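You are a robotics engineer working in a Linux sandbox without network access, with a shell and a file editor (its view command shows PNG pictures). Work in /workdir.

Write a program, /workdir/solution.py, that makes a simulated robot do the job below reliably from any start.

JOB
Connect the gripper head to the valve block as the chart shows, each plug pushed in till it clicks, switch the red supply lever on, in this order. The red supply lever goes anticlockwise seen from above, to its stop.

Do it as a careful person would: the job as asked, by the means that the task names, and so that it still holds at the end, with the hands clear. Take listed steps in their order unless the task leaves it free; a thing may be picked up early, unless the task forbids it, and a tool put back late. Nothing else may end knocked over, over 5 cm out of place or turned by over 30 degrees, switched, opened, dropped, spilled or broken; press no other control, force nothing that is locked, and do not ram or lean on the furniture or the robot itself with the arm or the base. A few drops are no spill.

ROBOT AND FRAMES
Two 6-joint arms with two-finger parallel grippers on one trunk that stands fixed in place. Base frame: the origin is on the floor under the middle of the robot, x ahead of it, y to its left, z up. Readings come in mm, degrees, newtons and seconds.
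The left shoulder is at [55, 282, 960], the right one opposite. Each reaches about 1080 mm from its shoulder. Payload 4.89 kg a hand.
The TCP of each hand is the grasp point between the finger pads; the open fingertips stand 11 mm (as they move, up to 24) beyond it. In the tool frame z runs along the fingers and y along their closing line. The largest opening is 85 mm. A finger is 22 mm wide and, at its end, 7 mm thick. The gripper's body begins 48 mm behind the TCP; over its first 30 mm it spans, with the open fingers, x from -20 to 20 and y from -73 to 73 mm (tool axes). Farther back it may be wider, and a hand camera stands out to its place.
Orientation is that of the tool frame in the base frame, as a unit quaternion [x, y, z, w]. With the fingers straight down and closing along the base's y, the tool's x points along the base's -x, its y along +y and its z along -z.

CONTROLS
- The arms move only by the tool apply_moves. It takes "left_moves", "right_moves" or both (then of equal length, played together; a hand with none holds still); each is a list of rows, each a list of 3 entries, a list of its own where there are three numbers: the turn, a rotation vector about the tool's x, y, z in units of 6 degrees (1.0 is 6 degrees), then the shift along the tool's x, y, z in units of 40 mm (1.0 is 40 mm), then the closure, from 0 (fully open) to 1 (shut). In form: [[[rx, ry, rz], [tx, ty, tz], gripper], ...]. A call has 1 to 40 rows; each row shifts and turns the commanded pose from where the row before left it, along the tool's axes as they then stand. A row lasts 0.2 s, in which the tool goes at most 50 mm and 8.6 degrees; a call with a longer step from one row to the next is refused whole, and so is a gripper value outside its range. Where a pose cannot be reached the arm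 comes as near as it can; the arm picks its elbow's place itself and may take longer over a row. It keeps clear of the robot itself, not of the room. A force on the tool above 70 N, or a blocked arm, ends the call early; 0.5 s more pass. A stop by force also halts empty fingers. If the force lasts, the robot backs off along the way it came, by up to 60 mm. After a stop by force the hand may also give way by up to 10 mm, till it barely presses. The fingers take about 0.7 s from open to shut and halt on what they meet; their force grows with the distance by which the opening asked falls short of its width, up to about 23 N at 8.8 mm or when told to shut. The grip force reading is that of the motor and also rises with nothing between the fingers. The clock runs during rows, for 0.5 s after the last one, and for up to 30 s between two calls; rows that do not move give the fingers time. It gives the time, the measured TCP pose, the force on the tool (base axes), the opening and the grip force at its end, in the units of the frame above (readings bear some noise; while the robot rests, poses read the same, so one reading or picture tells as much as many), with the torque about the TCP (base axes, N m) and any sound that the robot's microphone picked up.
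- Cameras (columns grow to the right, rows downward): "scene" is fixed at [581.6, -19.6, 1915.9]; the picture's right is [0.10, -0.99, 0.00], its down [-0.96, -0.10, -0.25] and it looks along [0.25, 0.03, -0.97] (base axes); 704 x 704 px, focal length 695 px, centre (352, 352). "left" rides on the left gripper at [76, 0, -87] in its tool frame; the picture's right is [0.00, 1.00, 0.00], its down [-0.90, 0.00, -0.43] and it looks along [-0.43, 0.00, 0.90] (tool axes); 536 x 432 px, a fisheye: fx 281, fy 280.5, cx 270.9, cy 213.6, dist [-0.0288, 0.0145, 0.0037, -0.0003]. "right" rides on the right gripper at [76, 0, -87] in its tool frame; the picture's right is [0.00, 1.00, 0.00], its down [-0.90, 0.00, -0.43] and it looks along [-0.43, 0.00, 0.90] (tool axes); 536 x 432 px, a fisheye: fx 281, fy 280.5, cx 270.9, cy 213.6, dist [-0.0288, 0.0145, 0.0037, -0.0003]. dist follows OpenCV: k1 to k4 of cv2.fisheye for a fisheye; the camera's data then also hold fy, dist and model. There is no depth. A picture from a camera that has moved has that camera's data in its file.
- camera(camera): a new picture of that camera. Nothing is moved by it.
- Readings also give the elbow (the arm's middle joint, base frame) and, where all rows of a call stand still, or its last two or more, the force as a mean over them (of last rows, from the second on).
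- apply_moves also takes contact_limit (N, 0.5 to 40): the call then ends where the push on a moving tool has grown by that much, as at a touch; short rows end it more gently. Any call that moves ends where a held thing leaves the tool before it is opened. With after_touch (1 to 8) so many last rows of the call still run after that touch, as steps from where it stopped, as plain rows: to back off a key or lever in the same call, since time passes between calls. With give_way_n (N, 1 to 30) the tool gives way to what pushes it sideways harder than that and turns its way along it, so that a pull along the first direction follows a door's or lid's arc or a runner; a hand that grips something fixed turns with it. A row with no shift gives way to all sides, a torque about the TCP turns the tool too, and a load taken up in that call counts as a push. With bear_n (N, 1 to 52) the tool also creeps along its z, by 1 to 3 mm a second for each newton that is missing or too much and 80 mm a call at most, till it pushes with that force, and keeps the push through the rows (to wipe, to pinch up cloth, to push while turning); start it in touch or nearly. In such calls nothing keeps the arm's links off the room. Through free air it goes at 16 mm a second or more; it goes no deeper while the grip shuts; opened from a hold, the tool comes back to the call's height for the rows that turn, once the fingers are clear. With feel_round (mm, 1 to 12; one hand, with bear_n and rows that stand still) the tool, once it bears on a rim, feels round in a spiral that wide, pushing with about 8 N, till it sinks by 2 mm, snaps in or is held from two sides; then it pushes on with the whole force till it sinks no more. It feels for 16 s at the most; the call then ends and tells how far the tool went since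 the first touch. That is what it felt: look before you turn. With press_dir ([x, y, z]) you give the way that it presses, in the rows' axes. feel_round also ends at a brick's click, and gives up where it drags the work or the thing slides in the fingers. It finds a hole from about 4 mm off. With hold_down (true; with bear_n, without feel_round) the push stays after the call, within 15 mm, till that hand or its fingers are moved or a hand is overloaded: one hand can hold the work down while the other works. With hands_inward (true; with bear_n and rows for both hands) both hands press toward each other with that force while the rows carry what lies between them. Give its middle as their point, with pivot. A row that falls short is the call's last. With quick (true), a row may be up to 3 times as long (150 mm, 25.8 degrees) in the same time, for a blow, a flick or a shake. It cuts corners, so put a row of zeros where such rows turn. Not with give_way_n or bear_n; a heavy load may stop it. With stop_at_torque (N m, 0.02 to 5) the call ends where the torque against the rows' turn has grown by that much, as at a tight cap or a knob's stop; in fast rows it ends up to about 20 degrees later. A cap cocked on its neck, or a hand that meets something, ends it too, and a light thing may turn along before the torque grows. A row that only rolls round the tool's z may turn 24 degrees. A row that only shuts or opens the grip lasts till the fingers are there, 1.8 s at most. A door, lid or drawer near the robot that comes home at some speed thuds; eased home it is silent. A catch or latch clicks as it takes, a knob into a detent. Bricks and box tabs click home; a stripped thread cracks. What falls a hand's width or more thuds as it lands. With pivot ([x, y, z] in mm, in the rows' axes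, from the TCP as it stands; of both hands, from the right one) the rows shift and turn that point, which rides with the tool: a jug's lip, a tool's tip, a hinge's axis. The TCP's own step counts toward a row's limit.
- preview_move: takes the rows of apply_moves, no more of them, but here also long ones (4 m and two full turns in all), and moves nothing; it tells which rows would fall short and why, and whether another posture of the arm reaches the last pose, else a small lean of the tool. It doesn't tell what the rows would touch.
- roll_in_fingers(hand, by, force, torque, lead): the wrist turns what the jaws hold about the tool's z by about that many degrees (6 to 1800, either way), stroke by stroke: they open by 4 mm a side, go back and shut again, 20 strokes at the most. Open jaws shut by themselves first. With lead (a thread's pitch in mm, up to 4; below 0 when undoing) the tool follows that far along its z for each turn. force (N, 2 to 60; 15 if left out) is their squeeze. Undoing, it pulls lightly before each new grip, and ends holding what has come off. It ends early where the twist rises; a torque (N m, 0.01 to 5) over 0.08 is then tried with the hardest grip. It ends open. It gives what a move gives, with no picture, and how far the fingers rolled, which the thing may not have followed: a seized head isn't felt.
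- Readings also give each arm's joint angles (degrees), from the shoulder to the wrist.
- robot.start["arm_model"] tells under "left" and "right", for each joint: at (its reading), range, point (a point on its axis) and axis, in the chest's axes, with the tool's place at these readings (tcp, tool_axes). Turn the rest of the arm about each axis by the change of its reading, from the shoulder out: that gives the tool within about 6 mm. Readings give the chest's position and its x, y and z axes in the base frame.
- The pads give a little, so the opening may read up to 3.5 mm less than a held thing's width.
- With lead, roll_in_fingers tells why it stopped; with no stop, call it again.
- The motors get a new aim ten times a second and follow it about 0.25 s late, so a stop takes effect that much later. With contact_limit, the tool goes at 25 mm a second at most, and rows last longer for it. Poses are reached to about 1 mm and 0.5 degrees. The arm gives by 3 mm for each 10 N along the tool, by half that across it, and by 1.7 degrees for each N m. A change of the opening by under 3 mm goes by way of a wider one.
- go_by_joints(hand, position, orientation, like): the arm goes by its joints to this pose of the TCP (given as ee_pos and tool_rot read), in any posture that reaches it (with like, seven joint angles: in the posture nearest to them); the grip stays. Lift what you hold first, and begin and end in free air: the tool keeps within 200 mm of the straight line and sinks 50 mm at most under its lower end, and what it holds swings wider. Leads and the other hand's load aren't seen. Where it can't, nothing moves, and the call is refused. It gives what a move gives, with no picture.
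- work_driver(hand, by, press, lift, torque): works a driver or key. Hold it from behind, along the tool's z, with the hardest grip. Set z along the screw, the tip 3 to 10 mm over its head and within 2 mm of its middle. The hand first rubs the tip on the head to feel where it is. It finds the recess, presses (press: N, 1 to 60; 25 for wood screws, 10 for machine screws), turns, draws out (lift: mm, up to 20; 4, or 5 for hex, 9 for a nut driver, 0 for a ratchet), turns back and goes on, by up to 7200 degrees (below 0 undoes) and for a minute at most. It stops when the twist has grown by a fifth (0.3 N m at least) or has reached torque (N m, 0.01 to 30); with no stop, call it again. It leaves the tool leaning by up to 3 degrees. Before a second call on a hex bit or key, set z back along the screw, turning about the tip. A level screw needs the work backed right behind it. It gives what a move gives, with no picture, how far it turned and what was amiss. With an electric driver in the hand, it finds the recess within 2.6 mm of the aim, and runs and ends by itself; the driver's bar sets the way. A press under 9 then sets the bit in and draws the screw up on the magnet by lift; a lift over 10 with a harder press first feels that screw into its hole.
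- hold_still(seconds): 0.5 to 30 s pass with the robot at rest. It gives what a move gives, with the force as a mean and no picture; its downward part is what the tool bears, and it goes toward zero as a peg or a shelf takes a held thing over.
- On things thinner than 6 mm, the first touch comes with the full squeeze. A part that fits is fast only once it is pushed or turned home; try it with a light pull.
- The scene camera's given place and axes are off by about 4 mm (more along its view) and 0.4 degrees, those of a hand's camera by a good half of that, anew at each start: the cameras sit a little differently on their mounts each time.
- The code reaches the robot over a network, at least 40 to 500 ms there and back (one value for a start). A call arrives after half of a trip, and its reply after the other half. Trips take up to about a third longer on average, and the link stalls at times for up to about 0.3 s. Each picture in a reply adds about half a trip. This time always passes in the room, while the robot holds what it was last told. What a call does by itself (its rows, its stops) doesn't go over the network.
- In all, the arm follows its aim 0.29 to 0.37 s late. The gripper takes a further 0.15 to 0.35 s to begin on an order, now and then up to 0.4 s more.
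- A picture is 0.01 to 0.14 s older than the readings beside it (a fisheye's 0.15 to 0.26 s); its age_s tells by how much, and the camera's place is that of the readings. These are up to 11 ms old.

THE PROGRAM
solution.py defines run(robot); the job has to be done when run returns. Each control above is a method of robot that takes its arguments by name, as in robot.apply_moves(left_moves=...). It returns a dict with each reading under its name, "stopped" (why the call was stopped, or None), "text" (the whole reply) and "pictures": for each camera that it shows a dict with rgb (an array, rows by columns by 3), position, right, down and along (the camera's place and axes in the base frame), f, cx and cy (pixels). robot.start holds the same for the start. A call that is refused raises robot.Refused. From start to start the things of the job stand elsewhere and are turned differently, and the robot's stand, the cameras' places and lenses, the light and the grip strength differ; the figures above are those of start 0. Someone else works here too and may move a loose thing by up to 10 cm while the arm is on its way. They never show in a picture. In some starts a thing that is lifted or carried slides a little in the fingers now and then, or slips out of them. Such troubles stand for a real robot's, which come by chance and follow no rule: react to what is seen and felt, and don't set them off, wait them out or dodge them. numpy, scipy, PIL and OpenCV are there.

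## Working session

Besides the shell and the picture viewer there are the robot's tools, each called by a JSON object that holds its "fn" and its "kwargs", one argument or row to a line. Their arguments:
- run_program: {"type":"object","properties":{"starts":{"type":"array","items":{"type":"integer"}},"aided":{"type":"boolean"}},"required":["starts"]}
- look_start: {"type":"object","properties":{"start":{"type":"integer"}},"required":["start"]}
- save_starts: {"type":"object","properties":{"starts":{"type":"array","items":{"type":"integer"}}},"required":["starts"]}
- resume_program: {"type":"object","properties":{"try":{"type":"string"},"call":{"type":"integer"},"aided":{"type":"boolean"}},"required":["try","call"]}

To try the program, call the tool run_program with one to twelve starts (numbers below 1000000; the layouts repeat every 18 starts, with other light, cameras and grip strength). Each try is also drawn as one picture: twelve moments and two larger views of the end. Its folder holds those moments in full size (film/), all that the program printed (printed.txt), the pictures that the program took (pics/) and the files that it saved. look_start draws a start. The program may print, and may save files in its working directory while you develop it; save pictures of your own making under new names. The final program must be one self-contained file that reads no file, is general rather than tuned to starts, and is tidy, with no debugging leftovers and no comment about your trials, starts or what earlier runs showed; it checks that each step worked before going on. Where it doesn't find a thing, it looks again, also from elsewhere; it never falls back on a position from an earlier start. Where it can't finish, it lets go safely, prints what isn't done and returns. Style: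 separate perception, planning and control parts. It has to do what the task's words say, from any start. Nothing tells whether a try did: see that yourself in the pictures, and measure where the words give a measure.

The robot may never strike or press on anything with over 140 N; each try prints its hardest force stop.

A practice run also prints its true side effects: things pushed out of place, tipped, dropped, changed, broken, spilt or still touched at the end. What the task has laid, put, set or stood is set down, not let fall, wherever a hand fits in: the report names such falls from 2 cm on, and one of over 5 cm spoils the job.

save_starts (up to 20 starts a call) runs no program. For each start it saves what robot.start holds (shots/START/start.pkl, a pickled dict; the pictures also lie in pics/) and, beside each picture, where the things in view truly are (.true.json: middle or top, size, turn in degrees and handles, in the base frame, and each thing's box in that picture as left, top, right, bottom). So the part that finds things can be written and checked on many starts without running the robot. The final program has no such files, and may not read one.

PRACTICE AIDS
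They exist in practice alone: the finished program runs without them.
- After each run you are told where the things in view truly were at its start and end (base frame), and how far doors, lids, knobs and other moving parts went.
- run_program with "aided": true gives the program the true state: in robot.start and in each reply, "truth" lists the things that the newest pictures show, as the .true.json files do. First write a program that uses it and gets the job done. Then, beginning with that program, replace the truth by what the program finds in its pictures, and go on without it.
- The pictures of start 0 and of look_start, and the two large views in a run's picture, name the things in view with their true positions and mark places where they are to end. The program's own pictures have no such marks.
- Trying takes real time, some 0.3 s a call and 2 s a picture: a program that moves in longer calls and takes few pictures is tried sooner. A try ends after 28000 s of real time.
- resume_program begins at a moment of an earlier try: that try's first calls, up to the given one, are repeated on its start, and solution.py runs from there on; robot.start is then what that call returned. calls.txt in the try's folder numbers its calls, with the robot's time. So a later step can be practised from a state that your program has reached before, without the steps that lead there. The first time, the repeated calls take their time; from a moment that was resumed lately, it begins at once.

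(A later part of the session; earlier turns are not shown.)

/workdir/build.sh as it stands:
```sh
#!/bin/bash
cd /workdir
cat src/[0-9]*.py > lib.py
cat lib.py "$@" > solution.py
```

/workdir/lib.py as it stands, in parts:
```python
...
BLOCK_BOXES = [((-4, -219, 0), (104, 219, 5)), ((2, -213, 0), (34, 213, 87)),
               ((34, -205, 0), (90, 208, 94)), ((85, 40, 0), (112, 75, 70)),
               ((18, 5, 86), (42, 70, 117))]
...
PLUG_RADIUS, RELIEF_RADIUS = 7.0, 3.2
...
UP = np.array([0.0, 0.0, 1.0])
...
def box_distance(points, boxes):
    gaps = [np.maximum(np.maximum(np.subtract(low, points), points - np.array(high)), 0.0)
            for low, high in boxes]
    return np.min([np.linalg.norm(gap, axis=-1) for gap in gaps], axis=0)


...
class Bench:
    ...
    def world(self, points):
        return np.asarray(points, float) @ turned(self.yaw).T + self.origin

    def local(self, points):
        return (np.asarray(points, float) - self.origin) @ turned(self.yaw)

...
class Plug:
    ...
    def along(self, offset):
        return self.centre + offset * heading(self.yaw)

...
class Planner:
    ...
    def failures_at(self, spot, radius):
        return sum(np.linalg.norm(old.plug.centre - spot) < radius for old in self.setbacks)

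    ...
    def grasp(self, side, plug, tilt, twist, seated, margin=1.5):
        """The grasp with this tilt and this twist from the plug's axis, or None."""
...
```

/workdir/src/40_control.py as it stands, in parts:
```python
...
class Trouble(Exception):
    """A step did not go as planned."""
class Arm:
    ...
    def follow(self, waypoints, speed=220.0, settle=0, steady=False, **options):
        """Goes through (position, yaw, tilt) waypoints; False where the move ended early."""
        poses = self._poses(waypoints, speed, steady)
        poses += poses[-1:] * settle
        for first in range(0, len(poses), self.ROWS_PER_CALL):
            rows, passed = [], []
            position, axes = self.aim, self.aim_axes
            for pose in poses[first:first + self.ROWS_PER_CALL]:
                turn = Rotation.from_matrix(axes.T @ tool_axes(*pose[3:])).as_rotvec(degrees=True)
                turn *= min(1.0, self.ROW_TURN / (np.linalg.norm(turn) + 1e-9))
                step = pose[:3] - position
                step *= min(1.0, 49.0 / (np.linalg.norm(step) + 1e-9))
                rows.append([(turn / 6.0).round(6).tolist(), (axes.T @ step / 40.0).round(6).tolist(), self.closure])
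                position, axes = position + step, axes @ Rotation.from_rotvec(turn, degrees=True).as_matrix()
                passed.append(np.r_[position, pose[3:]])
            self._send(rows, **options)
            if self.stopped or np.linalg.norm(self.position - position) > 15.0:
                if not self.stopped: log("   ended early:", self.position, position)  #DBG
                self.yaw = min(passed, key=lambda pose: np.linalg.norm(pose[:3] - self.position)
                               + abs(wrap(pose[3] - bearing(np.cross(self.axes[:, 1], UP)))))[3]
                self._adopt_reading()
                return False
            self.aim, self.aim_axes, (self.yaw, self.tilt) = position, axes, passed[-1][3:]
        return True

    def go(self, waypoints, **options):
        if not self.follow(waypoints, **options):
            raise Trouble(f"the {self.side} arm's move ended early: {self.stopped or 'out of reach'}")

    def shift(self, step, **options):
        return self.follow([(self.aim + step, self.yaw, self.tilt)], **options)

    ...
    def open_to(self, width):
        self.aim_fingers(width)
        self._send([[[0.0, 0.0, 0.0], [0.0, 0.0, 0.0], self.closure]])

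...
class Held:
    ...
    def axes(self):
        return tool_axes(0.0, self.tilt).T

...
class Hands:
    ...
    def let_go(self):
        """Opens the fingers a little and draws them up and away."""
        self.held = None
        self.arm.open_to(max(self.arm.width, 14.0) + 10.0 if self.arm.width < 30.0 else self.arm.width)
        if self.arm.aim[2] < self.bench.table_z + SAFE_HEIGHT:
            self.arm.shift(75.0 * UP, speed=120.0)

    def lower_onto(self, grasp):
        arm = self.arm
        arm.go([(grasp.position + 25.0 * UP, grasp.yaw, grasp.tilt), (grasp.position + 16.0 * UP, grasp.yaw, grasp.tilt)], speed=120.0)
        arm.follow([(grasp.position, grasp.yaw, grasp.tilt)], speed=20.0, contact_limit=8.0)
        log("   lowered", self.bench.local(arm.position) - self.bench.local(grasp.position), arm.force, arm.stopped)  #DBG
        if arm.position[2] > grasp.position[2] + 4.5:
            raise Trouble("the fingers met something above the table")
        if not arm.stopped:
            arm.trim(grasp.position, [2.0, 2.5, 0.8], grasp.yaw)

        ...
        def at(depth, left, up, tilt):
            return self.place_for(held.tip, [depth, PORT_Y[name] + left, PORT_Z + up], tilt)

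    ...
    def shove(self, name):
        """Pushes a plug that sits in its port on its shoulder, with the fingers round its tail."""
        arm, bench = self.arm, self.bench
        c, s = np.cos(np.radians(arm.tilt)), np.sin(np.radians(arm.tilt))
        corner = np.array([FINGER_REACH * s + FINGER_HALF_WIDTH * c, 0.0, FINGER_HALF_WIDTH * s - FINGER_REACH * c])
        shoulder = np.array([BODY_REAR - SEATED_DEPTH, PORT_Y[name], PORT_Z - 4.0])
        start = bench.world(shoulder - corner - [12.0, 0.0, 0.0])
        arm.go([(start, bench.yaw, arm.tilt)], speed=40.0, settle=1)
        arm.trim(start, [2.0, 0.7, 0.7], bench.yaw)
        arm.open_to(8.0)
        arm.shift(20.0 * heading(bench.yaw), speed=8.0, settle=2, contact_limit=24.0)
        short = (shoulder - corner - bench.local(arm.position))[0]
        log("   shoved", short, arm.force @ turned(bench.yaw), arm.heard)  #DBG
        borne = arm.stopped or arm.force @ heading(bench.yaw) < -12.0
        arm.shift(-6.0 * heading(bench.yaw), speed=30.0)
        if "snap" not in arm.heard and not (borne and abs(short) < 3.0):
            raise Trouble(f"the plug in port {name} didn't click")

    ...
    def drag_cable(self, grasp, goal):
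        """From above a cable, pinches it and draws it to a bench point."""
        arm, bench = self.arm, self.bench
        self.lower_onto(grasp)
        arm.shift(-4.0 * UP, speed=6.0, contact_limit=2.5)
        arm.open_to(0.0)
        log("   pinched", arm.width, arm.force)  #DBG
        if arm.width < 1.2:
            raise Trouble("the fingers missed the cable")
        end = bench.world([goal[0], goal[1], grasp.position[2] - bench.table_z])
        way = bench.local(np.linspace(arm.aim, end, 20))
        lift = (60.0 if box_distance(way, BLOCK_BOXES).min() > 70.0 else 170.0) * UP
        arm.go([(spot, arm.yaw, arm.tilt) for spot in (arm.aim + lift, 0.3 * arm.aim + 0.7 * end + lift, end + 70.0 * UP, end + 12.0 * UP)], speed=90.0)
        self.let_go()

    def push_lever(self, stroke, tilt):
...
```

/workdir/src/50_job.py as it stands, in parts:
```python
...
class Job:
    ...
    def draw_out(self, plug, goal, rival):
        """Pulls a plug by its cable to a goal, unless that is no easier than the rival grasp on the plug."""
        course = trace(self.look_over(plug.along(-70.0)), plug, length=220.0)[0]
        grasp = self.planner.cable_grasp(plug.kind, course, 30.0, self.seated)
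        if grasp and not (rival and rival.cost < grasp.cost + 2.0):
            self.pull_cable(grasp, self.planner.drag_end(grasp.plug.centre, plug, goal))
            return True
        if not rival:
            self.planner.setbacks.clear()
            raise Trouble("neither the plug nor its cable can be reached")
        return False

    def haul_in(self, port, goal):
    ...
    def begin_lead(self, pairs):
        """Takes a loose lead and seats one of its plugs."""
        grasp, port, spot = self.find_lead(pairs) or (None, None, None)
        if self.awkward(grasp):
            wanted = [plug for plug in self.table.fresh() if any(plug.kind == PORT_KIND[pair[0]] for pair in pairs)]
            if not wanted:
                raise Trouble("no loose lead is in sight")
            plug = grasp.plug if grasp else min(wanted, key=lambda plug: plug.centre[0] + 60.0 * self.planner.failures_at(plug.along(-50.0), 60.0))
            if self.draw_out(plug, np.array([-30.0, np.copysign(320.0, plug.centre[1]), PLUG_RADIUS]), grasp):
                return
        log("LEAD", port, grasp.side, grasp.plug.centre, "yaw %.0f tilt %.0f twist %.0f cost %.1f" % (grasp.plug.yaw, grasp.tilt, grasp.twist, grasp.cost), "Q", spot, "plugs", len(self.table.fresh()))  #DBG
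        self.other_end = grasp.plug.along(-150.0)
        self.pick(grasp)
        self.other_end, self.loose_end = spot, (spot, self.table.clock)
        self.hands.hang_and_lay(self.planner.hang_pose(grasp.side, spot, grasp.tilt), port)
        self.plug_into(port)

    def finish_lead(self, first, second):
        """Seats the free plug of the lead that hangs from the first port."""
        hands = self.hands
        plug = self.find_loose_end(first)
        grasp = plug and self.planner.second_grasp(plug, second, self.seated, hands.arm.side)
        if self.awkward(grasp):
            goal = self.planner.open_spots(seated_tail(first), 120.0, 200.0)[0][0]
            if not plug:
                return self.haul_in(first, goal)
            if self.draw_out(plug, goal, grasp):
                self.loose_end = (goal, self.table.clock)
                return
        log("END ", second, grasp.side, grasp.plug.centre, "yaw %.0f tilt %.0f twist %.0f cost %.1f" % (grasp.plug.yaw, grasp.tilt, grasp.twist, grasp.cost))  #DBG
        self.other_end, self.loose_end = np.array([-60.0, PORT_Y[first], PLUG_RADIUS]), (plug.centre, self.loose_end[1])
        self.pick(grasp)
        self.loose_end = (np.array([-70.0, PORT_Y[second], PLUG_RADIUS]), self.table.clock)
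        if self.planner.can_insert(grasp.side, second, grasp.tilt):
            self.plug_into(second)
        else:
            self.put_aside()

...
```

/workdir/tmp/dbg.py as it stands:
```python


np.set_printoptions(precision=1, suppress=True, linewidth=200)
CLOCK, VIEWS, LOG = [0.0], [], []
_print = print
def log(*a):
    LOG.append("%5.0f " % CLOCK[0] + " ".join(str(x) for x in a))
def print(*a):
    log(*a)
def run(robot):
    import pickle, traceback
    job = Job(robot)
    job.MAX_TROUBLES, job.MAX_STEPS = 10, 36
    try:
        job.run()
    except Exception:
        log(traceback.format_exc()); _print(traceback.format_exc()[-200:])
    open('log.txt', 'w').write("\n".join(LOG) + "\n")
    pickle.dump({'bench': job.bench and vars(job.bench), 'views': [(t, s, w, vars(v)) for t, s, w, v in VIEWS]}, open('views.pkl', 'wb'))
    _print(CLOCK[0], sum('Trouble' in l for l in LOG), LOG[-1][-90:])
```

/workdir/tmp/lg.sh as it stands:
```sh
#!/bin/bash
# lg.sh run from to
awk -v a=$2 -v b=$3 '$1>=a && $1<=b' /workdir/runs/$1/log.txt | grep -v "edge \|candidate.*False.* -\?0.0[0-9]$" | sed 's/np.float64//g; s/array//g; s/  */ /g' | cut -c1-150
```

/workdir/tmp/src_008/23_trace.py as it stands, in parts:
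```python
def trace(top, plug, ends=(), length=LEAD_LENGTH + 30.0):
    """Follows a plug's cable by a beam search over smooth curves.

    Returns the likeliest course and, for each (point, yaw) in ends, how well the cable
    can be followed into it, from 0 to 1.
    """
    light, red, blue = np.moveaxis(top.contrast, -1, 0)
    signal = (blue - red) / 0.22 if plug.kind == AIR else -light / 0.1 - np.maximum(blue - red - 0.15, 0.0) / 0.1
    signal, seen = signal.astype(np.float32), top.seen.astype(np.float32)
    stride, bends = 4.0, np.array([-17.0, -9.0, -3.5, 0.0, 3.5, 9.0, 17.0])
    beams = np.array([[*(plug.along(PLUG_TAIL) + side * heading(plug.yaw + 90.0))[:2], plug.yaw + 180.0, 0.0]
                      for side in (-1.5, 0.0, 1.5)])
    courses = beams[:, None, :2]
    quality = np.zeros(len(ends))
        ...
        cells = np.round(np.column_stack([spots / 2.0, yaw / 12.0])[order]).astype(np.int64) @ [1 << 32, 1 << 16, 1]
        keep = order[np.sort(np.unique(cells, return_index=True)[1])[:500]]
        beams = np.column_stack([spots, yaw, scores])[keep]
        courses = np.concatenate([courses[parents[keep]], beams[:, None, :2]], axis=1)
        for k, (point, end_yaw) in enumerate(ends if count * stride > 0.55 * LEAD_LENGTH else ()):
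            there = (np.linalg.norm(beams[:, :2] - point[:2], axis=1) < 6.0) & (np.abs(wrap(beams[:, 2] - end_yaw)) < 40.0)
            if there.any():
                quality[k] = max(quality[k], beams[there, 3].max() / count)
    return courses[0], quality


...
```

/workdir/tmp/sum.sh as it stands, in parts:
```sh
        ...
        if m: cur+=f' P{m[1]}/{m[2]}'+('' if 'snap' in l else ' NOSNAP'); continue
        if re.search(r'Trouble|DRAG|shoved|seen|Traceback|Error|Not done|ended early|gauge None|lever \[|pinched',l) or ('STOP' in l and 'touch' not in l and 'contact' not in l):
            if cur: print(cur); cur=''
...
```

{"fn": "resume_program", "kwargs": {
  "try": "009_start16",
  "call": 335
}}

```text
start 16: the program ran to its end; ended at 664 s after 11 calls; force stops 0; side effects: hk lead is still touched; picture: runs/011_start16/film.png
truly, at the start (base frame, mm): blue air line middle [340.0, 144.0, 732.0]; air coupling middle [469.0, 228.0, 737.0], turned -62.0 degrees; air coupling middle [422.0, 167.0, 737.0], turned -62.0 degrees; blue air line middle [376.0, 71.0, 733.0]; air coupling middle [509.0, 149.0, 737.0], turned -64.0 degrees; air coupling middle [459.0, 91.0, 737.0], turned -64.0 degrees; blue air line middle [673.0, 88.0, 787.0]; air coupling middle [717.0, 189.0, 737.0], turned -14.0 degrees; air coupling middle [731.0, 114.0, 737.0], turned -14.0 degrees; blue air line middle [967.0, -345.0, 733.0]; air coupling middle [991.0, -271.0, 737.0], turned -9.0 degrees; air coupling middle [1032.0, -207.0, 737.0], turned -9.0 degrees; grey sensor lead middle [962.0, -252.0, 733.0]; sensor plug middle [979.0, -169.0, 737.0], turned -24.0 degrees; sensor plug middle [1037.0, -118.0, 737.0], turned -24.0 degrees; grey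 sensor lead middle [955.0, -500.0, 733.0]
truly, at the end (base frame, mm): blue air line middle [618.0, -122.0, 750.0]; air coupling middle [589.0, 44.0, 774.0], turned -45.0 degrees; air coupling middle [768.0, -135.0, 774.0], turned -45.0 degrees; blue air line middle [653.0, -142.0, 760.0]; air coupling middle [616.0, 23.0, 775.0], turned -45.0 degrees; air coupling middle [819.0, -181.0, 775.0], turned 133.0 degrees; blue air line middle [674.0, 88.0, 787.0]; air coupling middle [717.0, 189.0, 737.0], turned -14.0 degrees; air coupling middle [731.0, 114.0, 737.0], turned -14.0 degrees; blue air line middle [458.0, 104.0, 733.0]; air coupling middle [544.0, 70.0, 737.0], turned -122.0 degrees; air coupling middle [529.0, -29.0, 737.0], turned -121.0 degrees; grey sensor lead middle [965.0, -253.0, 733.0]; sensor plug middle [979.0, -169.0, 737.0], turned -23.0 degrees; sensor plug middle [1037.0, -117.0, 737.0], turned -25.0 degrees; grey sensor lead middle [703.0, -201.0, 741.0]
653.4 [627.5, -67.2, 768.5] [627.5 -67.2 768.3] [314.4, -442.0, 1198.5] [-0.5, 0.5, 0.4] None
655.3 [627.6, -67.4, 765.5] [627.5 -67.2 765.3] [314.4, -442.0, 1198.4] [-1.3, 1.0, -0.4] None
657.5 [628.1, -67.1, 795.6] [627.5 -67.2 795.3] [314.4, -442.0, 1198.4] [-0.3, -0.8, 0.3] None
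659.4 [627.2, -67.2, 782.0] [627.5 -67.2 781.3] [314.4, -442.0, 1198.4] [-0.4, 0.8, 0.6] None
662.0 [627.6, -67.2, 766.4] [627.5 -67.2 765.3] [314.4, -442.0, 1198.4] [-1.0, 1.1, 0.7] None
663.9 [627.6, -67.2, 766.4] [627.5 -67.2 765.3] [314.4, -442.0, 1198.5] [1.0, 0.3, -0.3] None
```

```bash
cd /workdir && cat > tmp/t_low.py <<'E'

np.set_printoptions(precision=1, suppress=True, linewidth=200)
CLOCK, VIEWS = [0.0], []
def log(*a): pass
def run(robot):
    s = robot.start
    print(s['time_s'], s['right_ee_pos'], s['right_tool_rot'], s['right_joint angles'], s['left_ee_pos'], s['stopped'])
    print([l for l in s['text'].splitlines() if ':' not in l[:24]])
    r = robot.hold_still(seconds=1.0)
    print(r['time_s'], r['right_ee_pos'], r['left_ee_pos'])
E
./build.sh tmp/t_low.py; tmp/lg.sh 009_start16 610 650
```

```text
 612 pushed depth 13.8 [-10.8 -0.9 -4.5] heard: snap
 615 Port C: clicked in.
 648 DRAG left [-53.1 92.2 7. ] yaw 7 tilt 20 cost 1.5 to [-141. 365.]
```

{"fn": "resume_program", "kwargs": {
  "try": "009_start16",
  "call": 322
}}

```text
start 16: the program ran to its end; ended at 626 s after 1 calls; force stops 1, the hardest at 82 N; side effects: none; picture: runs/012_start16/film.png
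truly, at the start (base frame, mm): blue air line middle [340.0, 144.0, 732.0]; air coupling middle [469.0, 228.0, 737.0], turned -62.0 degrees; air coupling middle [422.0, 167.0, 737.0], turned -62.0 degrees; blue air line middle [376.0, 71.0, 733.0]; air coupling middle [509.0, 149.0, 737.0], turned -64.0 degrees; air coupling middle [459.0, 91.0, 737.0], turned -64.0 degrees; blue air line middle [673.0, 88.0, 787.0]; air coupling middle [717.0, 189.0, 737.0], turned -14.0 degrees; air coupling middle [731.0, 114.0, 737.0], turned -14.0 degrees; blue air line middle [967.0, -345.0, 733.0]; air coupling middle [991.0, -271.0, 737.0], turned -9.0 degrees; air coupling middle [1032.0, -207.0, 737.0], turned -9.0 degrees; grey sensor lead middle [962.0, -252.0, 733.0]; sensor plug middle [979.0, -169.0, 737.0], turned -24.0 degrees; sensor plug middle [1037.0, -118.0, 737.0], turned -24.0 degrees; grey sensor lead middle [955.0, -500.0, 733.0]
truly, at the end (base frame, mm): blue air line middle [618.0, -122.0, 750.0]; air coupling middle [589.0, 44.0, 774.0], turned -45.0 degrees; air coupling middle [768.0, -135.0, 774.0], turned -45.0 degrees; blue air line middle [653.0, -142.0, 760.0]; air coupling middle [616.0, 23.0, 775.0], turned -45.0 degrees; air coupling middle [819.0, -181.0, 775.0], turned 133.0 degrees; blue air line middle [674.0, 88.0, 787.0]; air coupling middle [717.0, 189.0, 737.0], turned -14.0 degrees; air coupling middle [731.0, 114.0, 737.0], turned -14.0 degrees; blue air line middle [458.0, 104.0, 733.0]; air coupling middle [544.0, 70.0, 737.0], turned -122.0 degrees; air coupling middle [529.0, -29.0, 737.0], turned -121.0 degrees; grey sensor lead middle [965.0, -253.0, 733.0]; sensor plug middle [979.0, -169.0, 737.0], turned -23.0 degrees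; sensor plug middle [1037.0, -117.0, 737.0], turned -25.0 degrees; grey sensor lead middle [695.0, -190.0, 746.0]
624.4 [314.3, -441.7, 1197.9] [0.0, 1.0, 0.012, 0.024] [-39.7, -37.9, 0.0, 106.6, 70.0, 87.2, -39.8] [326.9, 430.9, 1154.7] None
["right joints allow a turn about the tool's z of: [210.0, -130.0]"]
625.9 [314.3, -441.7, 1198.2] [327.0, 430.9, 1154.7]
```

```bash
cd /workdir && rm -rf runs/01[012]_start16 && cp -r src tmp/src_009 && python3 - <<'E'
import re
def sub(f,a,b):
    s=open('src/'+f).read(); assert s.count(a)==1,(f,a,s.count(a)); open('src/'+f,'w').write(s.replace(a,b))
# trace: cut at first long unsupported stretch
sub('23_trace.py','''    Returns the likeliest course and, for each (point, yaw) in ends, how well the cable
    can be followed into it, from 0 to 1.
''','''    Returns the likeliest course as far as it is in plain sight and, for each (point, yaw)
    in ends, how well the cable can be followed into it, from 0 to 1.
''')
sub('23_trace.py','''    return courses[0], quality
''','''    lost = ndimage.binary_erosion(top.at(signal, courses[0]) < 0.3, np.ones(5))
    return courses[0][:np.argmax(np.r_[lost, True])], quality
''')
sub('40_control.py','''        arm.go([(grasp.position + 25.0 * UP, grasp.yaw, grasp.tilt), (grasp.position + 16.0 * UP, grasp.yaw, grasp.tilt)], speed=120.0)
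        arm.follow([(grasp.position, grasp.yaw, grasp.tilt)], speed=20.0, contact_limit=8.0)
        log("   lowered", self.bench.local(arm.position) - self.bench.local(grasp.position), arm.force, arm.stopped)  #DBG
''','''        arm.go([(grasp.position + height * UP, grasp.yaw, grasp.tilt) for height in (25.0, 16.0)], speed=120.0, settle=1)
        log("   above", arm.position - arm.aim, Rotation.from_matrix(arm.axes.T @ arm.aim_axes).as_rotvec(degrees=True))  #DBG
        arm.shift(grasp.position - arm.position, speed=20.0, contact_limit=8.0)
        log("   lowered", self.bench.local(arm.position) - self.bench.local(grasp.position), arm.force, arm.stopped)  #DBG
''')
sub('40_control.py','''        arm.open_to(8.0)
''','''        arm.open_to(8.0)
        arm.heard = ""
''')
sub('40_control.py','''        end = bench.world([goal[0], goal[1], grasp.position[2] - bench.table_z])
        way = bench.local(np.linspace(arm.aim, end, 20))
        lift = (60.0 if box_distance(way, BLOCK_BOXES).min() > 70.0 else 170.0) * UP
        arm.go([(spot, arm.yaw, arm.tilt) for spot in (arm.aim + lift, 0.3 * arm.aim + 0.7 * end + lift, end + 70.0 * UP, end + 12.0 * UP)], speed=90.0)
        self.let_go()
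''','''        start, end = arm.aim, bench.world([goal[0], goal[1], grasp.position[2] - bench.table_z])
        lift = (60.0 if box_distance(bench.local(np.linspace(start, end, 20)), BLOCK_BOXES).min() > 70.0 else 170.0) * UP
        way = (start + lift, 0.3 * start + 0.7 * end + lift, end + 70.0 * UP, end + 12.0 * UP)
        if not arm.follow([(spot, arm.yaw, arm.tilt) for spot in way], speed=25.0, contact_limit=8.0):
            arm.follow([(spot, arm.yaw, arm.tilt) for spot in (np.r_[start[:2], arm.aim[2]], start + 18.0 * UP)], speed=90.0)
            raise Trouble("the cable didn't come along")
        self.let_go()
''')
sub('50_job.py','''        if not rival:
            self.planner.setbacks.clear()
            raise Trouble("neither the plug nor its cable can be reached")
        return False
''','''        return False

    def give_up_on(self, what):
        """Forgets the grasps that failed, so that they are open to another attempt."""
        self.planner.setbacks.clear()
        raise Trouble(f"{what} can't be reached")
''')
sub('50_job.py','''            plug = grasp.plug if grasp else min(wanted, key=lambda plug: plug.centre[0] + 60.0 * self.planner.failures_at(plug.along(-50.0), 60.0))
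            if self.draw_out(plug, np.array([-30.0, np.copysign(320.0, plug.centre[1]), PLUG_RADIUS]), grasp):
                return
''','''            wanted.sort(key=lambda plug: plug.centre[0] + 60.0 * self.planner.failures_at(plug.along(-50.0), 60.0))
            for plug in [grasp.plug] if grasp else wanted:
                if self.draw_out(plug, np.array([-30.0, np.copysign(320.0, plug.centre[1]), PLUG_RADIUS]), grasp):
                    return
            if not grasp:
                self.give_up_on("the loose leads")
''')
sub('50_job.py','''                self.loose_end = (goal, self.table.clock)
                return
''','''                self.loose_end = (goal, self.table.clock)
                return
            if not grasp:
                self.give_up_on(f"the free end of the lead in port {first}")
''')
E
sed -i "s/ and 'contact' not in l)/ and 'contact' not in l and 'changed by as' not in l)/" tmp/sum.sh
./build.sh tmp/dbg.py; cat tmp/data.py; grep -n "heard" runs/009_start16/log.txt | head -5; grep STOP runs/009_start16/log.txt | cut -c1-130 | sort -k2 | uniq -f1 | head
```

```text
import sys; sys.path.insert(0,'/workdir')
from lib import *
import lib; lib.log=print
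import pickle,json,time,glob
np.set_printoptions(precision=2,suppress=True,linewidth=200)
def mk(d):
    v=View.__new__(View); v.__dict__.update(d); return v
def load(run):
    D=pickle.load(open(run+'/data.pkl','rb'))
    for k in D:
        if k=='views': D[k]=[(s,mk(v)) for s,v in D[k]]
        elif k=='start': D[k]=[mk(v) for v in D[k]]
        elif k=='coarse': D[k]=Bench(**D[k])
        else: D[k]=mk(D[k])
    return D
def png(f):
    p=json.load(open(f[:-4]+'.json')); p['rgb']=cv2.imread(f)[...,::-1].copy(); return View(p)
def tile(ims,cols):
    h=max(i.shape[0] for i in ims); w=max(i.shape[1] for i in ims)
    ims=[cv2.copyMakeBorder(i,0,h-i.shape[0],0,w-i.shape[1],0) for i in ims]
    while len(ims)%cols: ims.append(np.zeros_like(ims[0]))
    return np.vstack([np.hstack(ims[i:i+cols]) for i in range(0,len(ims),cols)])
def save(im,f='/workdir/tmp/z.png'): cv2.imwrite(f,np.ascontiguousarray(im[...,::-1]) if im.ndim==3 else im)
RUNS={i:f'/workdir/runs/006_start{i}' for i in [1,2,7,10,13,16]}
def views(run):
    D=pickle.load(open(f'/workdir/runs/{run}/views.pkl','rb'))
    return (Bench(**D['bench']) if D['bench'] else None),[(t,s,w,mk(v)) for t,s,w,v in D['views']]
def near(V,t): return min(V,key=lambda x:abs(x[0]-t))
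13:  103    pushed depth 12.9 [-11.    1.8  -0.6] heard: snap
22:  136    pushed depth 12.9 [-15.3   3.9   1.3] heard: snap
30:  186    pushed depth 13.9 [-8.6 -0.1  0.6] heard: snap
43:  224    pushed depth 13.3 [-9.5  6.2  3.3] heard: snap
51:  287    pushed depth 12.7 [-9.4  0.1 -4.5] heard: snap
  902    STOP stopped in row 14 (left hand): the force on the tool changed by as much as was asked; the commanded pose now l
  421    STOP stopped in row 3 (left hand): the force on the tool changed by as much as was asked; the commanded pose now li
  784    STOP stopped in row 3 (right hand): the force on the tool changed by as much as was asked; the commanded pose now l
  201    STOP stopped in row 4 (right hand): the force on the tool changed by as much as was asked; the commanded pose now l
  561    STOP stopped in row 6 (right hand): the force on the tool changed by as much as was asked; the commanded pose now l
  315    STOP stopped in row 7 (left hand): the force on the tool changed by as much as was asked; the commanded pose now li
  215    STOP stopped in row 7 (right hand): the force on the tool changed by as much as was asked; the commanded pose now l
  426    STOP stopped in row 9 (left hand): the force on the tool passed its limit at 83 N (the readings are from after the 
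```

{"fn": "run_program", "kwargs": {
  "starts": [4,5,6,8,9,11]
}}

```text
start 4: the program ran to its end; ended at 919 s after 465 calls; force stops 0; side effects: none; picture: runs/013_start4/film.png
truly, at the start (base frame, mm): blue air line middle [674.0, 371.0, 733.0]; air coupling middle [828.0, 376.0, 737.0], turned -93.0 degrees; air coupling middle [756.0, 348.0, 737.0], turned -93.0 degrees; blue air line middle [706.0, 283.0, 733.0]; air coupling middle [852.0, 330.0, 737.0], turned -77.0 degrees; air coupling middle [791.0, 284.0, 737.0], turned -77.0 degrees; blue air line middle [825.0, 352.0, 735.0]; air coupling middle [948.0, 272.0, 737.0], turned -116.0 degrees; air coupling middle [871.0, 275.0, 737.0], turned -116.0 degrees; blue air line middle [733.0, -331.0, 733.0]; air coupling middle [814.0, -304.0, 737.0], turned -84.0 degrees; air coupling middle [887.0, -328.0, 737.0], turned -84.0 degrees; grey sensor lead middle [831.0, -270.0, 735.0]; sensor plug middle [909.0, -270.0, 737.0], turned -92.0 degrees; sensor plug middle [978.0, -305.0, 737.0], turned -92.0 degrees; grey sensor lead middle [847.0, -377.0, 733.0]
truly, at the end (base frame, mm): blue air line middle [674.0, 371.0, 733.0]; air coupling middle [828.0, 376.0, 737.0], turned -93.0 degrees; air coupling middle [756.0, 348.0, 737.0], turned -93.0 degrees; blue air line middle [706.0, 283.0, 733.0]; air coupling middle [852.0, 329.0, 737.0], turned -77.0 degrees; air coupling middle [791.0, 284.0, 737.0], turned -77.0 degrees; blue air line middle [630.0, -78.0, 693.0]; air coupling middle [802.0, -89.0, 775.0], turned -91.0 degrees; air coupling middle [588.0, -85.0, 511.0], turned 166.0 degrees; blue air line middle [718.0, -6.0, 772.0]; air coupling middle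 [799.0, 131.0, 775.0], turned 91.0 degrees; air coupling middle [802.0, -157.0, 775.0], turned -91.0 degrees; grey sensor lead middle [740.0, -78.0, 768.0]; sensor plug middle [802.0, 29.0, 774.0], turned 88.0 degrees; sensor plug middle [802.0, -225.0, 775.0], turned -91.0 degrees; grey sensor lead middle [719.0, -112.0, 752.0]
918.8 10   919 Not done: ports 1 3 4 A C are empty and the supply is off.

start 5: the program ran to its end; ended at 853 s after 405 calls; force stops 0; side effects: none; picture: runs/013_start5/film.png
truly, at the start (base frame, mm): blue air line middle [882.0, 161.0, 735.0]; air coupling middle [1004.0, 171.0, 737.0], turned -59.0 degrees; air coupling middle [960.0, 108.0, 737.0], turned -59.0 degrees; blue air line middle [850.0, 234.0, 733.0]; air coupling middle [1004.0, 244.0, 737.0], turned -91.0 degrees; air coupling middle [933.0, 214.0, 737.0], turned -91.0 degrees; blue air line middle [702.0, 168.0, 733.0]; air coupling middle [852.0, 201.0, 737.0], turned -82.0 degrees; air coupling middle [787.0, 160.0, 737.0], turned -82.0 degrees; blue air line middle [859.0, -410.0, 733.0]; air coupling middle [942.0, -393.0, 737.0], turned -91.0 degrees; air coupling middle [1012.0, -424.0, 737.0], turned -91.0 degrees; grey sensor lead middle [785.0, -483.0, 733.0]; sensor plug middle [871.0, -461.0, 737.0], turned -86.0 degrees; sensor plug middle [936.0, -487.0, 737.0], turned -88.0 degrees; grey sensor lead middle [742.0, -549.0, 742.0]
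truly, at the end (base frame, mm): blue air line middle [697.0, -50.0, 753.0]; air coupling middle [802.0, -3.0, 775.0], turned -90.0 degrees; air coupling middle [802.0, -155.0, 775.0], turned -90.0 degrees; blue air line middle [732.0, -52.0, 758.0]; air coupling middle [801.0, -189.0, 775.0], turned -90.0 degrees; air coupling middle [802.0, 65.0, 775.0], turned -90.0 degrees; blue air line middle [708.0, -145.0, 760.0]; air coupling middle [802.0, -37.0, 775.0], turned 103.0 degrees; air coupling middle [802.0, -223.0, 775.0], turned -91.0 degrees; blue air line middle [722.0, -125.0, 753.0]; air coupling middle [802.0, -257.0, 775.0], turned 93.0 degrees; air coupling middle [801.0, 31.0, 775.0], turned -89.0 degrees; grey sensor lead middle [709.0, -203.0, 750.0]; sensor plug middle [801.0, -324.0, 775.0], turned 87.0 degrees; sensor plug middle [801.0, -71.0, 775.0], turned -90.0 degrees; grey sensor lead middle [698.0, -175.0, 751.0]
853.0 3   853 Done: all leads are connected and the supply is on.

start 6: the program ran to its end; ended at 924 s after 484 calls; force stops 0; side effects: none; picture: runs/013_start6/film.png
truly, at the start (base frame, mm): blue air line middle [652.0, 404.0, 731.0]; air coupling middle [804.0, 381.0, 737.0], turned -104.0 degrees; air coupling middle [728.0, 368.0, 737.0], turned -104.0 degrees; blue air line middle [750.0, 299.0, 733.0]; air coupling middle [899.0, 338.0, 737.0], turned -80.0 degrees; air coupling middle [836.0, 295.0, 737.0], turned -80.0 degrees; blue air line middle [836.0, 212.0, 733.0]; air coupling middle [971.0, 269.0, 737.0], turned -58.0 degrees; air coupling middle [928.0, 206.0, 737.0], turned -58.0 degrees; blue air line middle [808.0, -290.0, 734.0]; air coupling middle [892.0, -265.0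, 737.0], turned -87.0 degrees; air coupling middle [959.0, -292.0, 737.0], turned -81.0 degrees; grey sensor lead middle [874.0, -337.0, 734.0]; sensor plug middle [964.0, -357.0, 737.0], turned -113.0 degrees; sensor plug middle [1003.0, -407.0, 737.0], turned -106.0 degrees; grey sensor lead middle [791.0, -471.0, 733.0]
truly, at the end (base frame, mm): blue air line middle [704.0, -10.0, 763.0]; air coupling middle [761.0, 136.0, 745.0], turned -37.0 degrees; air coupling middle [801.0, -89.0, 775.0], turned -90.0 degrees; blue air line middle [714.0, -24.0, 750.0]; air coupling middle [801.0, -157.0, 775.0], turned -90.0 degrees; air coupling middle [800.0, 131.0, 775.0], turned 91.0 degrees; blue air line middle [713.0, -57.0, 767.0]; air coupling middle [800.0, 63.0, 775.0], turned -89.0 degrees; air coupling middle [802.0, -123.0, 775.0], turned -90.0 degrees; blue air line middle [744.0, 60.0, 768.0]; air coupling middle [802.0, 97.0, 775.0], turned -90.0 degrees; air coupling middle [801.0, -55.0, 775.0], turned -89.0 degrees; grey sensor lead middle [722.0, -98.0, 755.0]; sensor plug middle [802.0, -225.0, 775.0], turned -91.0 degrees; sensor plug middle [802.0, 29.0, 775.0], turned 91.0 degrees; grey sensor lead middle [695.0, -86.0, 748.0]
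923.6 10   924 Not done: ports 1 are empty and the supply is off.

start 8: the program ran to its end; ended at 639 s after 335 calls; force stops 0; side effects: none; picture: runs/013_start8/film.png
truly, at the start (base frame, mm): blue air line middle [809.0, 375.0, 733.0]; air coupling middle [963.0, 378.0, 737.0], turned -94.0 degrees; air coupling middle [891.0, 351.0, 737.0], turned -94.0 degrees; blue air line middle [848.0, 329.0, 733.0]; air coupling middle [1001.0, 307.0, 737.0], turned -109.0 degrees; air coupling middle [925.0, 300.0, 737.0], turned -109.0 degrees; blue air line middle [637.0, 150.0, 732.0]; air coupling middle [782.0, 202.0, 737.0], turned -75.0 degrees; air coupling middle [722.0, 154.0, 737.0], turned -75.0 degrees; blue air line middle [698.0, -330.0, 733.0]; air coupling middle [761.0, -274.0, 737.0], turned -61.0 degrees; air coupling middle [838.0, -266.0, 737.0], turned -61.0 degrees; grey sensor lead middle [767.0, -405.0, 733.0]; sensor plug middle [843.0, -366.0, 737.0], turned -75.0 degrees; sensor plug middle [918.0, -377.0, 737.0], turned -75.0 degrees; grey sensor lead middle [703.0, -464.0, 733.0]
truly, at the end (base frame, mm): blue air line middle [734.0, 33.0, 765.0]; air coupling middle [801.0, 165.0, 775.0], turned -91.0 degrees; air coupling middle [802.0, -89.0, 775.0], turned -91.0 degrees; blue air line middle [711.0, -9.0, 756.0]; air coupling middle [802.0, 131.0, 775.0], turned -89.0 degrees; air coupling middle [802.0, -157.0, 775.0], turned 89.0 degrees; blue air line middle [713.0, -12.0, 758.0]; air coupling middle [802.0, -123.0, 775.0], turned -90.0 degrees; air coupling middle [802.0, 63.0, 775.0], turned -89.0 degrees; blue air line middle [699.0, -1.0, 762.0]; air coupling middle [802.0, -55.0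, 775.0], turned -90.0 degrees; air coupling middle [802.0, 97.0, 774.0], turned 81.0 degrees; grey sensor lead middle [723.0, -107.0, 756.0]; sensor plug middle [802.0, -225.0, 774.0], turned -91.0 degrees; sensor plug middle [802.0, 29.0, 775.0], turned -90.0 degrees; grey sensor lead middle [694.0, -82.0, 753.0]
639.3 0   639 Done: all leads are connected and the supply is on.

start 9: the program ran to its end; ended at 696 s after 338 calls; force stops 0; side effects: none; picture: runs/013_start9/film.png
truly, at the start (base frame, mm): blue air line middle [854.0, 407.0, 732.0]; air coupling middle [1006.0, 387.0, 737.0], turned -102.0 degrees; air coupling middle [931.0, 372.0, 737.0], turned -102.0 degrees; blue air line middle [756.0, 338.0, 733.0]; air coupling middle [908.0, 316.0, 737.0], turned -103.0 degrees; air coupling middle [833.0, 301.0, 737.0], turned -103.0 degrees; blue air line middle [697.0, 234.0, 733.0]; air coupling middle [850.0, 228.0, 737.0], turned -97.0 degrees; air coupling middle [777.0, 205.0, 737.0], turned -97.0 degrees; blue air line middle [888.0, -324.0, 733.0]; air coupling middle [953.0, -269.0, 737.0], turned -62.0 degrees; air coupling middle [1029.0, -264.0, 737.0], turned -62.0 degrees; grey sensor lead middle [860.0, -444.0, 734.0]; sensor plug middle [929.0, -395.0, 737.0], turned -67.0 degrees; sensor plug middle [1006.0, -397.0, 737.0], turned -67.0 degrees; grey sensor lead middle [712.0, -466.0, 733.0]
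truly, at the end (base frame, mm): blue air line middle [712.0, -12.0, 755.0]; air coupling middle [802.0, -123.0, 775.0], turned -90.0 degrees; air coupling middle [802.0, 63.0, 775.0], turned -90.0 degrees; blue air line middle [707.0, 46.0, 752.0]; air coupling middle [802.0, -89.0, 775.0], turned -90.0 degrees; air coupling middle [802.0, 165.0, 774.0], turned 89.0 degrees; blue air line middle [708.0, 37.0, 760.0]; air coupling middle [802.0, -55.0, 775.0], turned -90.0 degrees; air coupling middle [802.0, 97.0, 775.0], turned -90.0 degrees; blue air line middle [737.0, -7.0, 758.0]; air coupling middle [802.0, 131.0, 774.0], turned 95.0 degrees; air coupling middle [802.0, -157.0, 775.0], turned -89.0 degrees; grey sensor lead middle [726.0, -106.0, 751.0]; sensor plug middle [802.0, -225.0, 774.0], turned -90.0 degrees; sensor plug middle [802.0, 29.0, 774.0], turned -89.0 degrees; grey sensor lead middle [696.0, -83.0, 748.0]
696.0 0   696 Done: all leads are connected and the supply is on.

start 11: the program ran to its end; ended at 749 s after 351 calls; force stops 0; side effects: none; picture: runs/013_start11/film.png
truly, at the start (base frame, mm): blue air line middle [382.0, 157.0, 733.0]; air coupling middle [512.0, 240.0, 737.0], turned -62.0 degrees; air coupling middle [465.0, 180.0, 737.0], turned -62.0 degrees; blue air line middle [560.0, 150.0, 733.0]; air coupling middle [696.0, 223.0, 737.0], turned -66.0 degrees; air coupling middle [644.0, 166.0, 737.0], turned -66.0 degrees; blue air line middle [548.0, -131.0, 733.0]; air coupling middle [594.0, 16.0, 737.0], turned -22.0 degrees; air coupling middle [597.0, -61.0, 737.0], turned -22.0 degrees; blue air line middle [956.0, -190.0, 735.0]; air coupling middle [990.0, -108.0, 737.0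], turned -48.0 degrees; air coupling middle [1063.0, -83.0, 737.0], turned -48.0 degrees; grey sensor lead middle [950.0, -356.0, 733.0]; sensor plug middle [999.0, -286.0, 737.0], turned -48.0 degrees; sensor plug middle [1072.0, -262.0, 737.0], turned -48.0 degrees; grey sensor lead middle [946.0, -426.0, 733.0]
truly, at the end (base frame, mm): blue air line middle [681.0, -163.0, 759.0]; air coupling middle [664.0, -25.0, 775.0], turned -45.0 degrees; air coupling middle [795.0, -157.0, 775.0], turned -45.0 degrees; blue air line middle [651.0, -140.0, 760.0]; air coupling middle [616.0, 23.0, 775.0], turned -44.0 degrees; air coupling middle [819.0, -180.0, 775.0], turned 132.0 degrees; blue air line middle [631.0, -106.0, 765.0]; air coupling middle [592.0, 47.0, 775.0], turned 135.0 degrees; air coupling middle [771.0, -132.0, 775.0], turned -45.0 degrees; blue air line middle [640.0, -139.0, 761.0]; air coupling middle [747.0, -108.0, 775.0], turned 136.0 degrees; air coupling middle [640.0, -1.0, 775.0], turned -45.0 degrees; grey sensor lead middle [703.0, -200.0, 751.0]; sensor plug middle [688.0, -49.0, 775.0], turned -45.0 degrees; sensor plug middle [867.0, -229.0, 774.0], turned -45.0 degrees; grey sensor lead middle [692.0, -206.0, 751.0]
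748.7 1   749 Done: all leads are connected and the supply is on.
```

```bash
cd /workdir && tmp/sum.sh 013_start4 013_start6 | cut -c1-200
```

```text
== 013_start4
56 LFr (166,-276) t10 c0.0 G(0.6,-0.3,p-2.6) [4.4 0.3 -1.1] P13.6/-8.6
108 E5r (-28,5) t10 c1.7 G(-0.1,-0.2,p-4.5) [3.4 -0.1 -1.6] P13.7/-11.6
141 LDr (73,-299) t10 c0.1 G(1.2,-0.3,p-2.6) [3. 0.2 -0.8] P13.3/-12.9
190 E2r (-116,132) t10 c0.0 G(1.1,-0.8,p-3.8) [3.2 -0.1 -1.4] P12.9/-15.9
224 L6r (184,-385) t10 c0.1 G(0.6,-0.1,p-2.9) [2.5 -0.2 -0.1] P13.8/-11.5
276 EEr (-71,-150) t20 c2.7
  * 279 Trouble: the plug doesn't lie as it seemed to
285 EEr (-71,-149) t10 c5.1
  * 288 Trouble: the plug doesn't lie as it seemed to
294 EEr (-71,-149) t10 c7.0
  * 297 Trouble: the plug doesn't lie as it seemed to
  * 306 DRAG left [-126.7 -127.7 7. ] yaw -21 tilt 10 cost 0.0 to [-110.7 269.7]
  * 321 pinched 3.2 [-0.5 -0.1 0.4]
350 EEl (-70,221) t20 c0.6 G(1.7,-0.4,p-2.4,d0.097) G(1.4,-0.6,p-2.1,d0.076) G(1.1,-0.6,p-2.3) [4.2 0. -0.6] P13.8/-8.5
390 LBl (136,301) t10 c0.0 G(2.2,-0.9,p27.8,d0.172) G(0.1,-0.7,p-1.1,d0.141) G(4.5,-0.4,p48.8,d0.257) G(1.3,-0.4,p10.6,d0.026) [2.2 -0.7 0.1] P2.2/-4.9 NOSNAP
  * 436 seen [-1.4 -0.2 0. ] 2.2236519526340457
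 G(2.9,-0.4,p40.4,d0.214) G(-1.4,-0.2,p-12.3,d0.126) G(3.2,-0.3,p38.6,d0.298) G(-1.0,-0.2,p-8.5,d0.07) [1.6 0.3 0.5] [1.2 -0.3 -2.4] [2. -0.1 1.6] [1.2 1.7 -0.1] [1.3 -2.5 -0.9] [1.3 2.3 -1.8] [1.2 -1
  * 501 seen [-0.6 -0.2 0. ] 9.008912196928417
  * 510 shoved -0.9746017215983045 [-18.4 3.3 1.2] heard: snap
  * 550 DRAG left [-85.5 119.8 7. ] yaw 47 tilt 10 cost 0.0 to [-105. -240.]
  * 562 pinched 2.2 [-0.6 0.1 -0.7]
  * 567 Trouble: the cable didn't come along
  * 605 DRAG left [-101.7 100.5 7. ] yaw 53 tilt 10 cost 0.0 to [-105. -240.]
  * 619 pinched 2.4 [ 0.2 0.3 -0.7]
  * 624 Trouble: the cable didn't come along
  * 665 DRAG left [-69.7 148.1 7. ] yaw 48 tilt 10 cost 0.1 to [-105. -240.]
  * 678 pinched 0.0 [ 1.3 0.7 -0.1]
  * 678 Trouble: the fingers missed the cable
  * 718 DRAG left [-110.5 75. 7. ] yaw 87 tilt 10 cost 0.0 to [-105. -240.]
  * 730 pinched 3.4 [ 0.4 -0.5 0.4]
  * 738 Trouble: the cable didn't come along
  * 777 DRAG left [-125.1 49.1 7. ] yaw -79 tilt 10 cost 0.0 to [-105. -240.]
  * 792 pinched 2.2 [-0.8 -0.8 0.9]
  * 798 Trouble: the cable didn't come along
  * 840 DRAG left [-137.3 72.8 7. ] yaw -108 tilt 10 cost 0.0 to [-105. -240.]
  * 855 pinched 0.0 [-0.1 0.7 0.6]
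  * 855 Trouble: the fingers missed the cable
  * 898 DRAG left [-98.9 128. 7. ] yaw 40 tilt 0 cost 2.0 to [-105. -240.]
  * 912 pinched 0.1 [-0.3 0. 0.3]
  * 912 Trouble: the fingers missed the cable
  * 919 Not done: ports 1 3 4 A C are empty and the supply is off.
== 013_start6
57 LFr (152,-328) t10 c0.0 G(0.9,0.5,p-2.6) [3.2 0.7 -0.9] P13.8/-9.2
106 E5r (-49,38) t20 c2.2 G(2.3,0.5,p-2.8) [3.8 0.4 -0.6] P13.2/-13.2
138 L6r (50,-394) t10 c0.3 G(0.4,0.7,p-2.5) [3.3 0.7 -0.9] P12.9/-13.1
184 EEr (-117,-224) t10 c0.5 G(1.0,0.2,p-3.2) [4.1 0.5 -1.3] P14.0/-10.6
228 LDl (86,367) t10 c0.0 G(0.1,0.4,p-1.2) [3.1 0.4 -0.7] P13.5/-9.6
276 E2l (-104,91) t10 c0.0 G(0.9,-0.0,p1.4) [3.3 0. -1.1] P13.5/-9.
310 LBl (-85,396) t10 c0.2 G(0.6,0.0,p-0.6) [4.2 0.2 -0.2] P13.0/-9.8
356 E1l (-112,210) t10 c0.5 G(1.3,-0.1,p-1.4) [3.2 -0. -0.6] P13.2/-13.5
389 L4l (158,298) t10 c1.6 G(1.7,0.2,p-0.9) [4.3 0.4 -0.6] P13.3/-10.2
436 ECl (-114,300) t10 c0.1 G(3.4,-0.1,p15.8) [3.7 -1. -0.4] P4.2/-3.9 NOSNAP
  * 459 seen [-0.7 0.1 0. ] 4.210590837285707
 G(0.4,0.2,p10.0,d0.047) G(-0.7,0.3,p-0.7) [3.7 -0.2 0.9] P4.2/-2.2 NOSNAP
  * 474 seen [-0.5 -0.4 0. ] 4.19180669712479
 G(-0.1,-0.2,p2.3,d0.039) G(-0.2,0.0,p2.1) [3.8 -0.6 0.4] P4.4/-2.5 NOSNAP
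  * 492 seen [-0.9 -0. 0. ] 4.3580048552551744
  * 494 Trouble: the plug doesn't go into port C
511 ECl (-101,236) t10 c0.2 G(0.9,0.4,p0.7) [2.1 0. 0.6] P14.8/-8.4
554 LAr (90,-244) t20 c4.9 G(7.3,0.6,p17.9) [3.8 -0.6 -0.3] P5.2/-0.2 NOSNAP
  * 593 seen [-0.9 -0. 0. ] 5.210256437612841
 G(-0.8,-0.0,p2.2) [4.4 0.7 0.5] P5.0/-1.1 NOSNAP
  * 608 seen [-0.9 -0. 0. ] 5.0226128347174415
 G(-0.2,0.2,p1.6,d0.032) G(0.1,-0.3,p2.5) [3.5 -0.9 0.9] P5.2/-1.9 NOSNAP
  * 625 seen [-0.6 0.3 0. ] 5.173390339209931
  * 628 Trouble: the plug doesn't go into port A
647 LAr (-108,-310) t10 c0.6 G(-1.3,0.6,p4.8) [2.6 0.6 -0.3] P11.8/-20.
696 E3r (-114,125) t10 c2.7 G(1.6,0.7,p11.4,d0.107) G(-0.6,0.0,p-8.4,d0.039) G(-0.7,0.5,p0.1,d0.085) G(-1.1,0.1,p-9.9,d0.052) [3.8 0.3 0.2] P11.2/-16.7 NOSNAP
  * 728 seen [-3.9 0.8 0. ] 11.197674405744033
  * 738 shoved -0.4754310027007449 [-22.7 -0.5 1.7] heard: snap
  * 757 Trouble: port 1 is empty
765 E1l (-54,154) t20 c7.5
  * 772 Trouble: the fingers met something above the table
  * 782 DRAG left [-107.9 -20.6 7. ] yaw -104 tilt 10 cost 4.9 to [-123.2 -372. ]
  * 795 pinched 3.3 [ 0. -0.4 -0.7]
  * 800 Trouble: the cable didn't come along
  * 811 DRAG left [-85.4 24.3 7. ] yaw 56 tilt 20 cost 5.3 to [-119.9 -372. ]
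  * 831 pinched 5.7 [ 3.1 -2. 4.3]
  * 836 Trouble: the cable didn't come along
  * 846 DRAG left [-98.5 -23.2 7. ] yaw 73 tilt 20 cost 5.3 to [-127.9 -372. ]
  * 860 pinched 2.2 [-2.3 0.2 3. ]
  * 866 Trouble: the cable didn't come along
872 E1l (-53,167) t30 c15.4
  * 877 Trouble: the plug doesn't lie as it seemed to
883 E1l (-52,167) t30 c18.6
  * 888 Trouble: the plug doesn't lie as it seemed to
  * 897 DRAG left [-84.9 10.7 7. ] yaw 65 tilt 10 cost 8.0 to [-126.5 -372. ]
  * 911 pinched 2.9 [ 1.9 -0.3 3.3]
  * 916 Trouble: the cable didn't come along
  * 924 Not done: ports 1 are empty and the supply is off.
```

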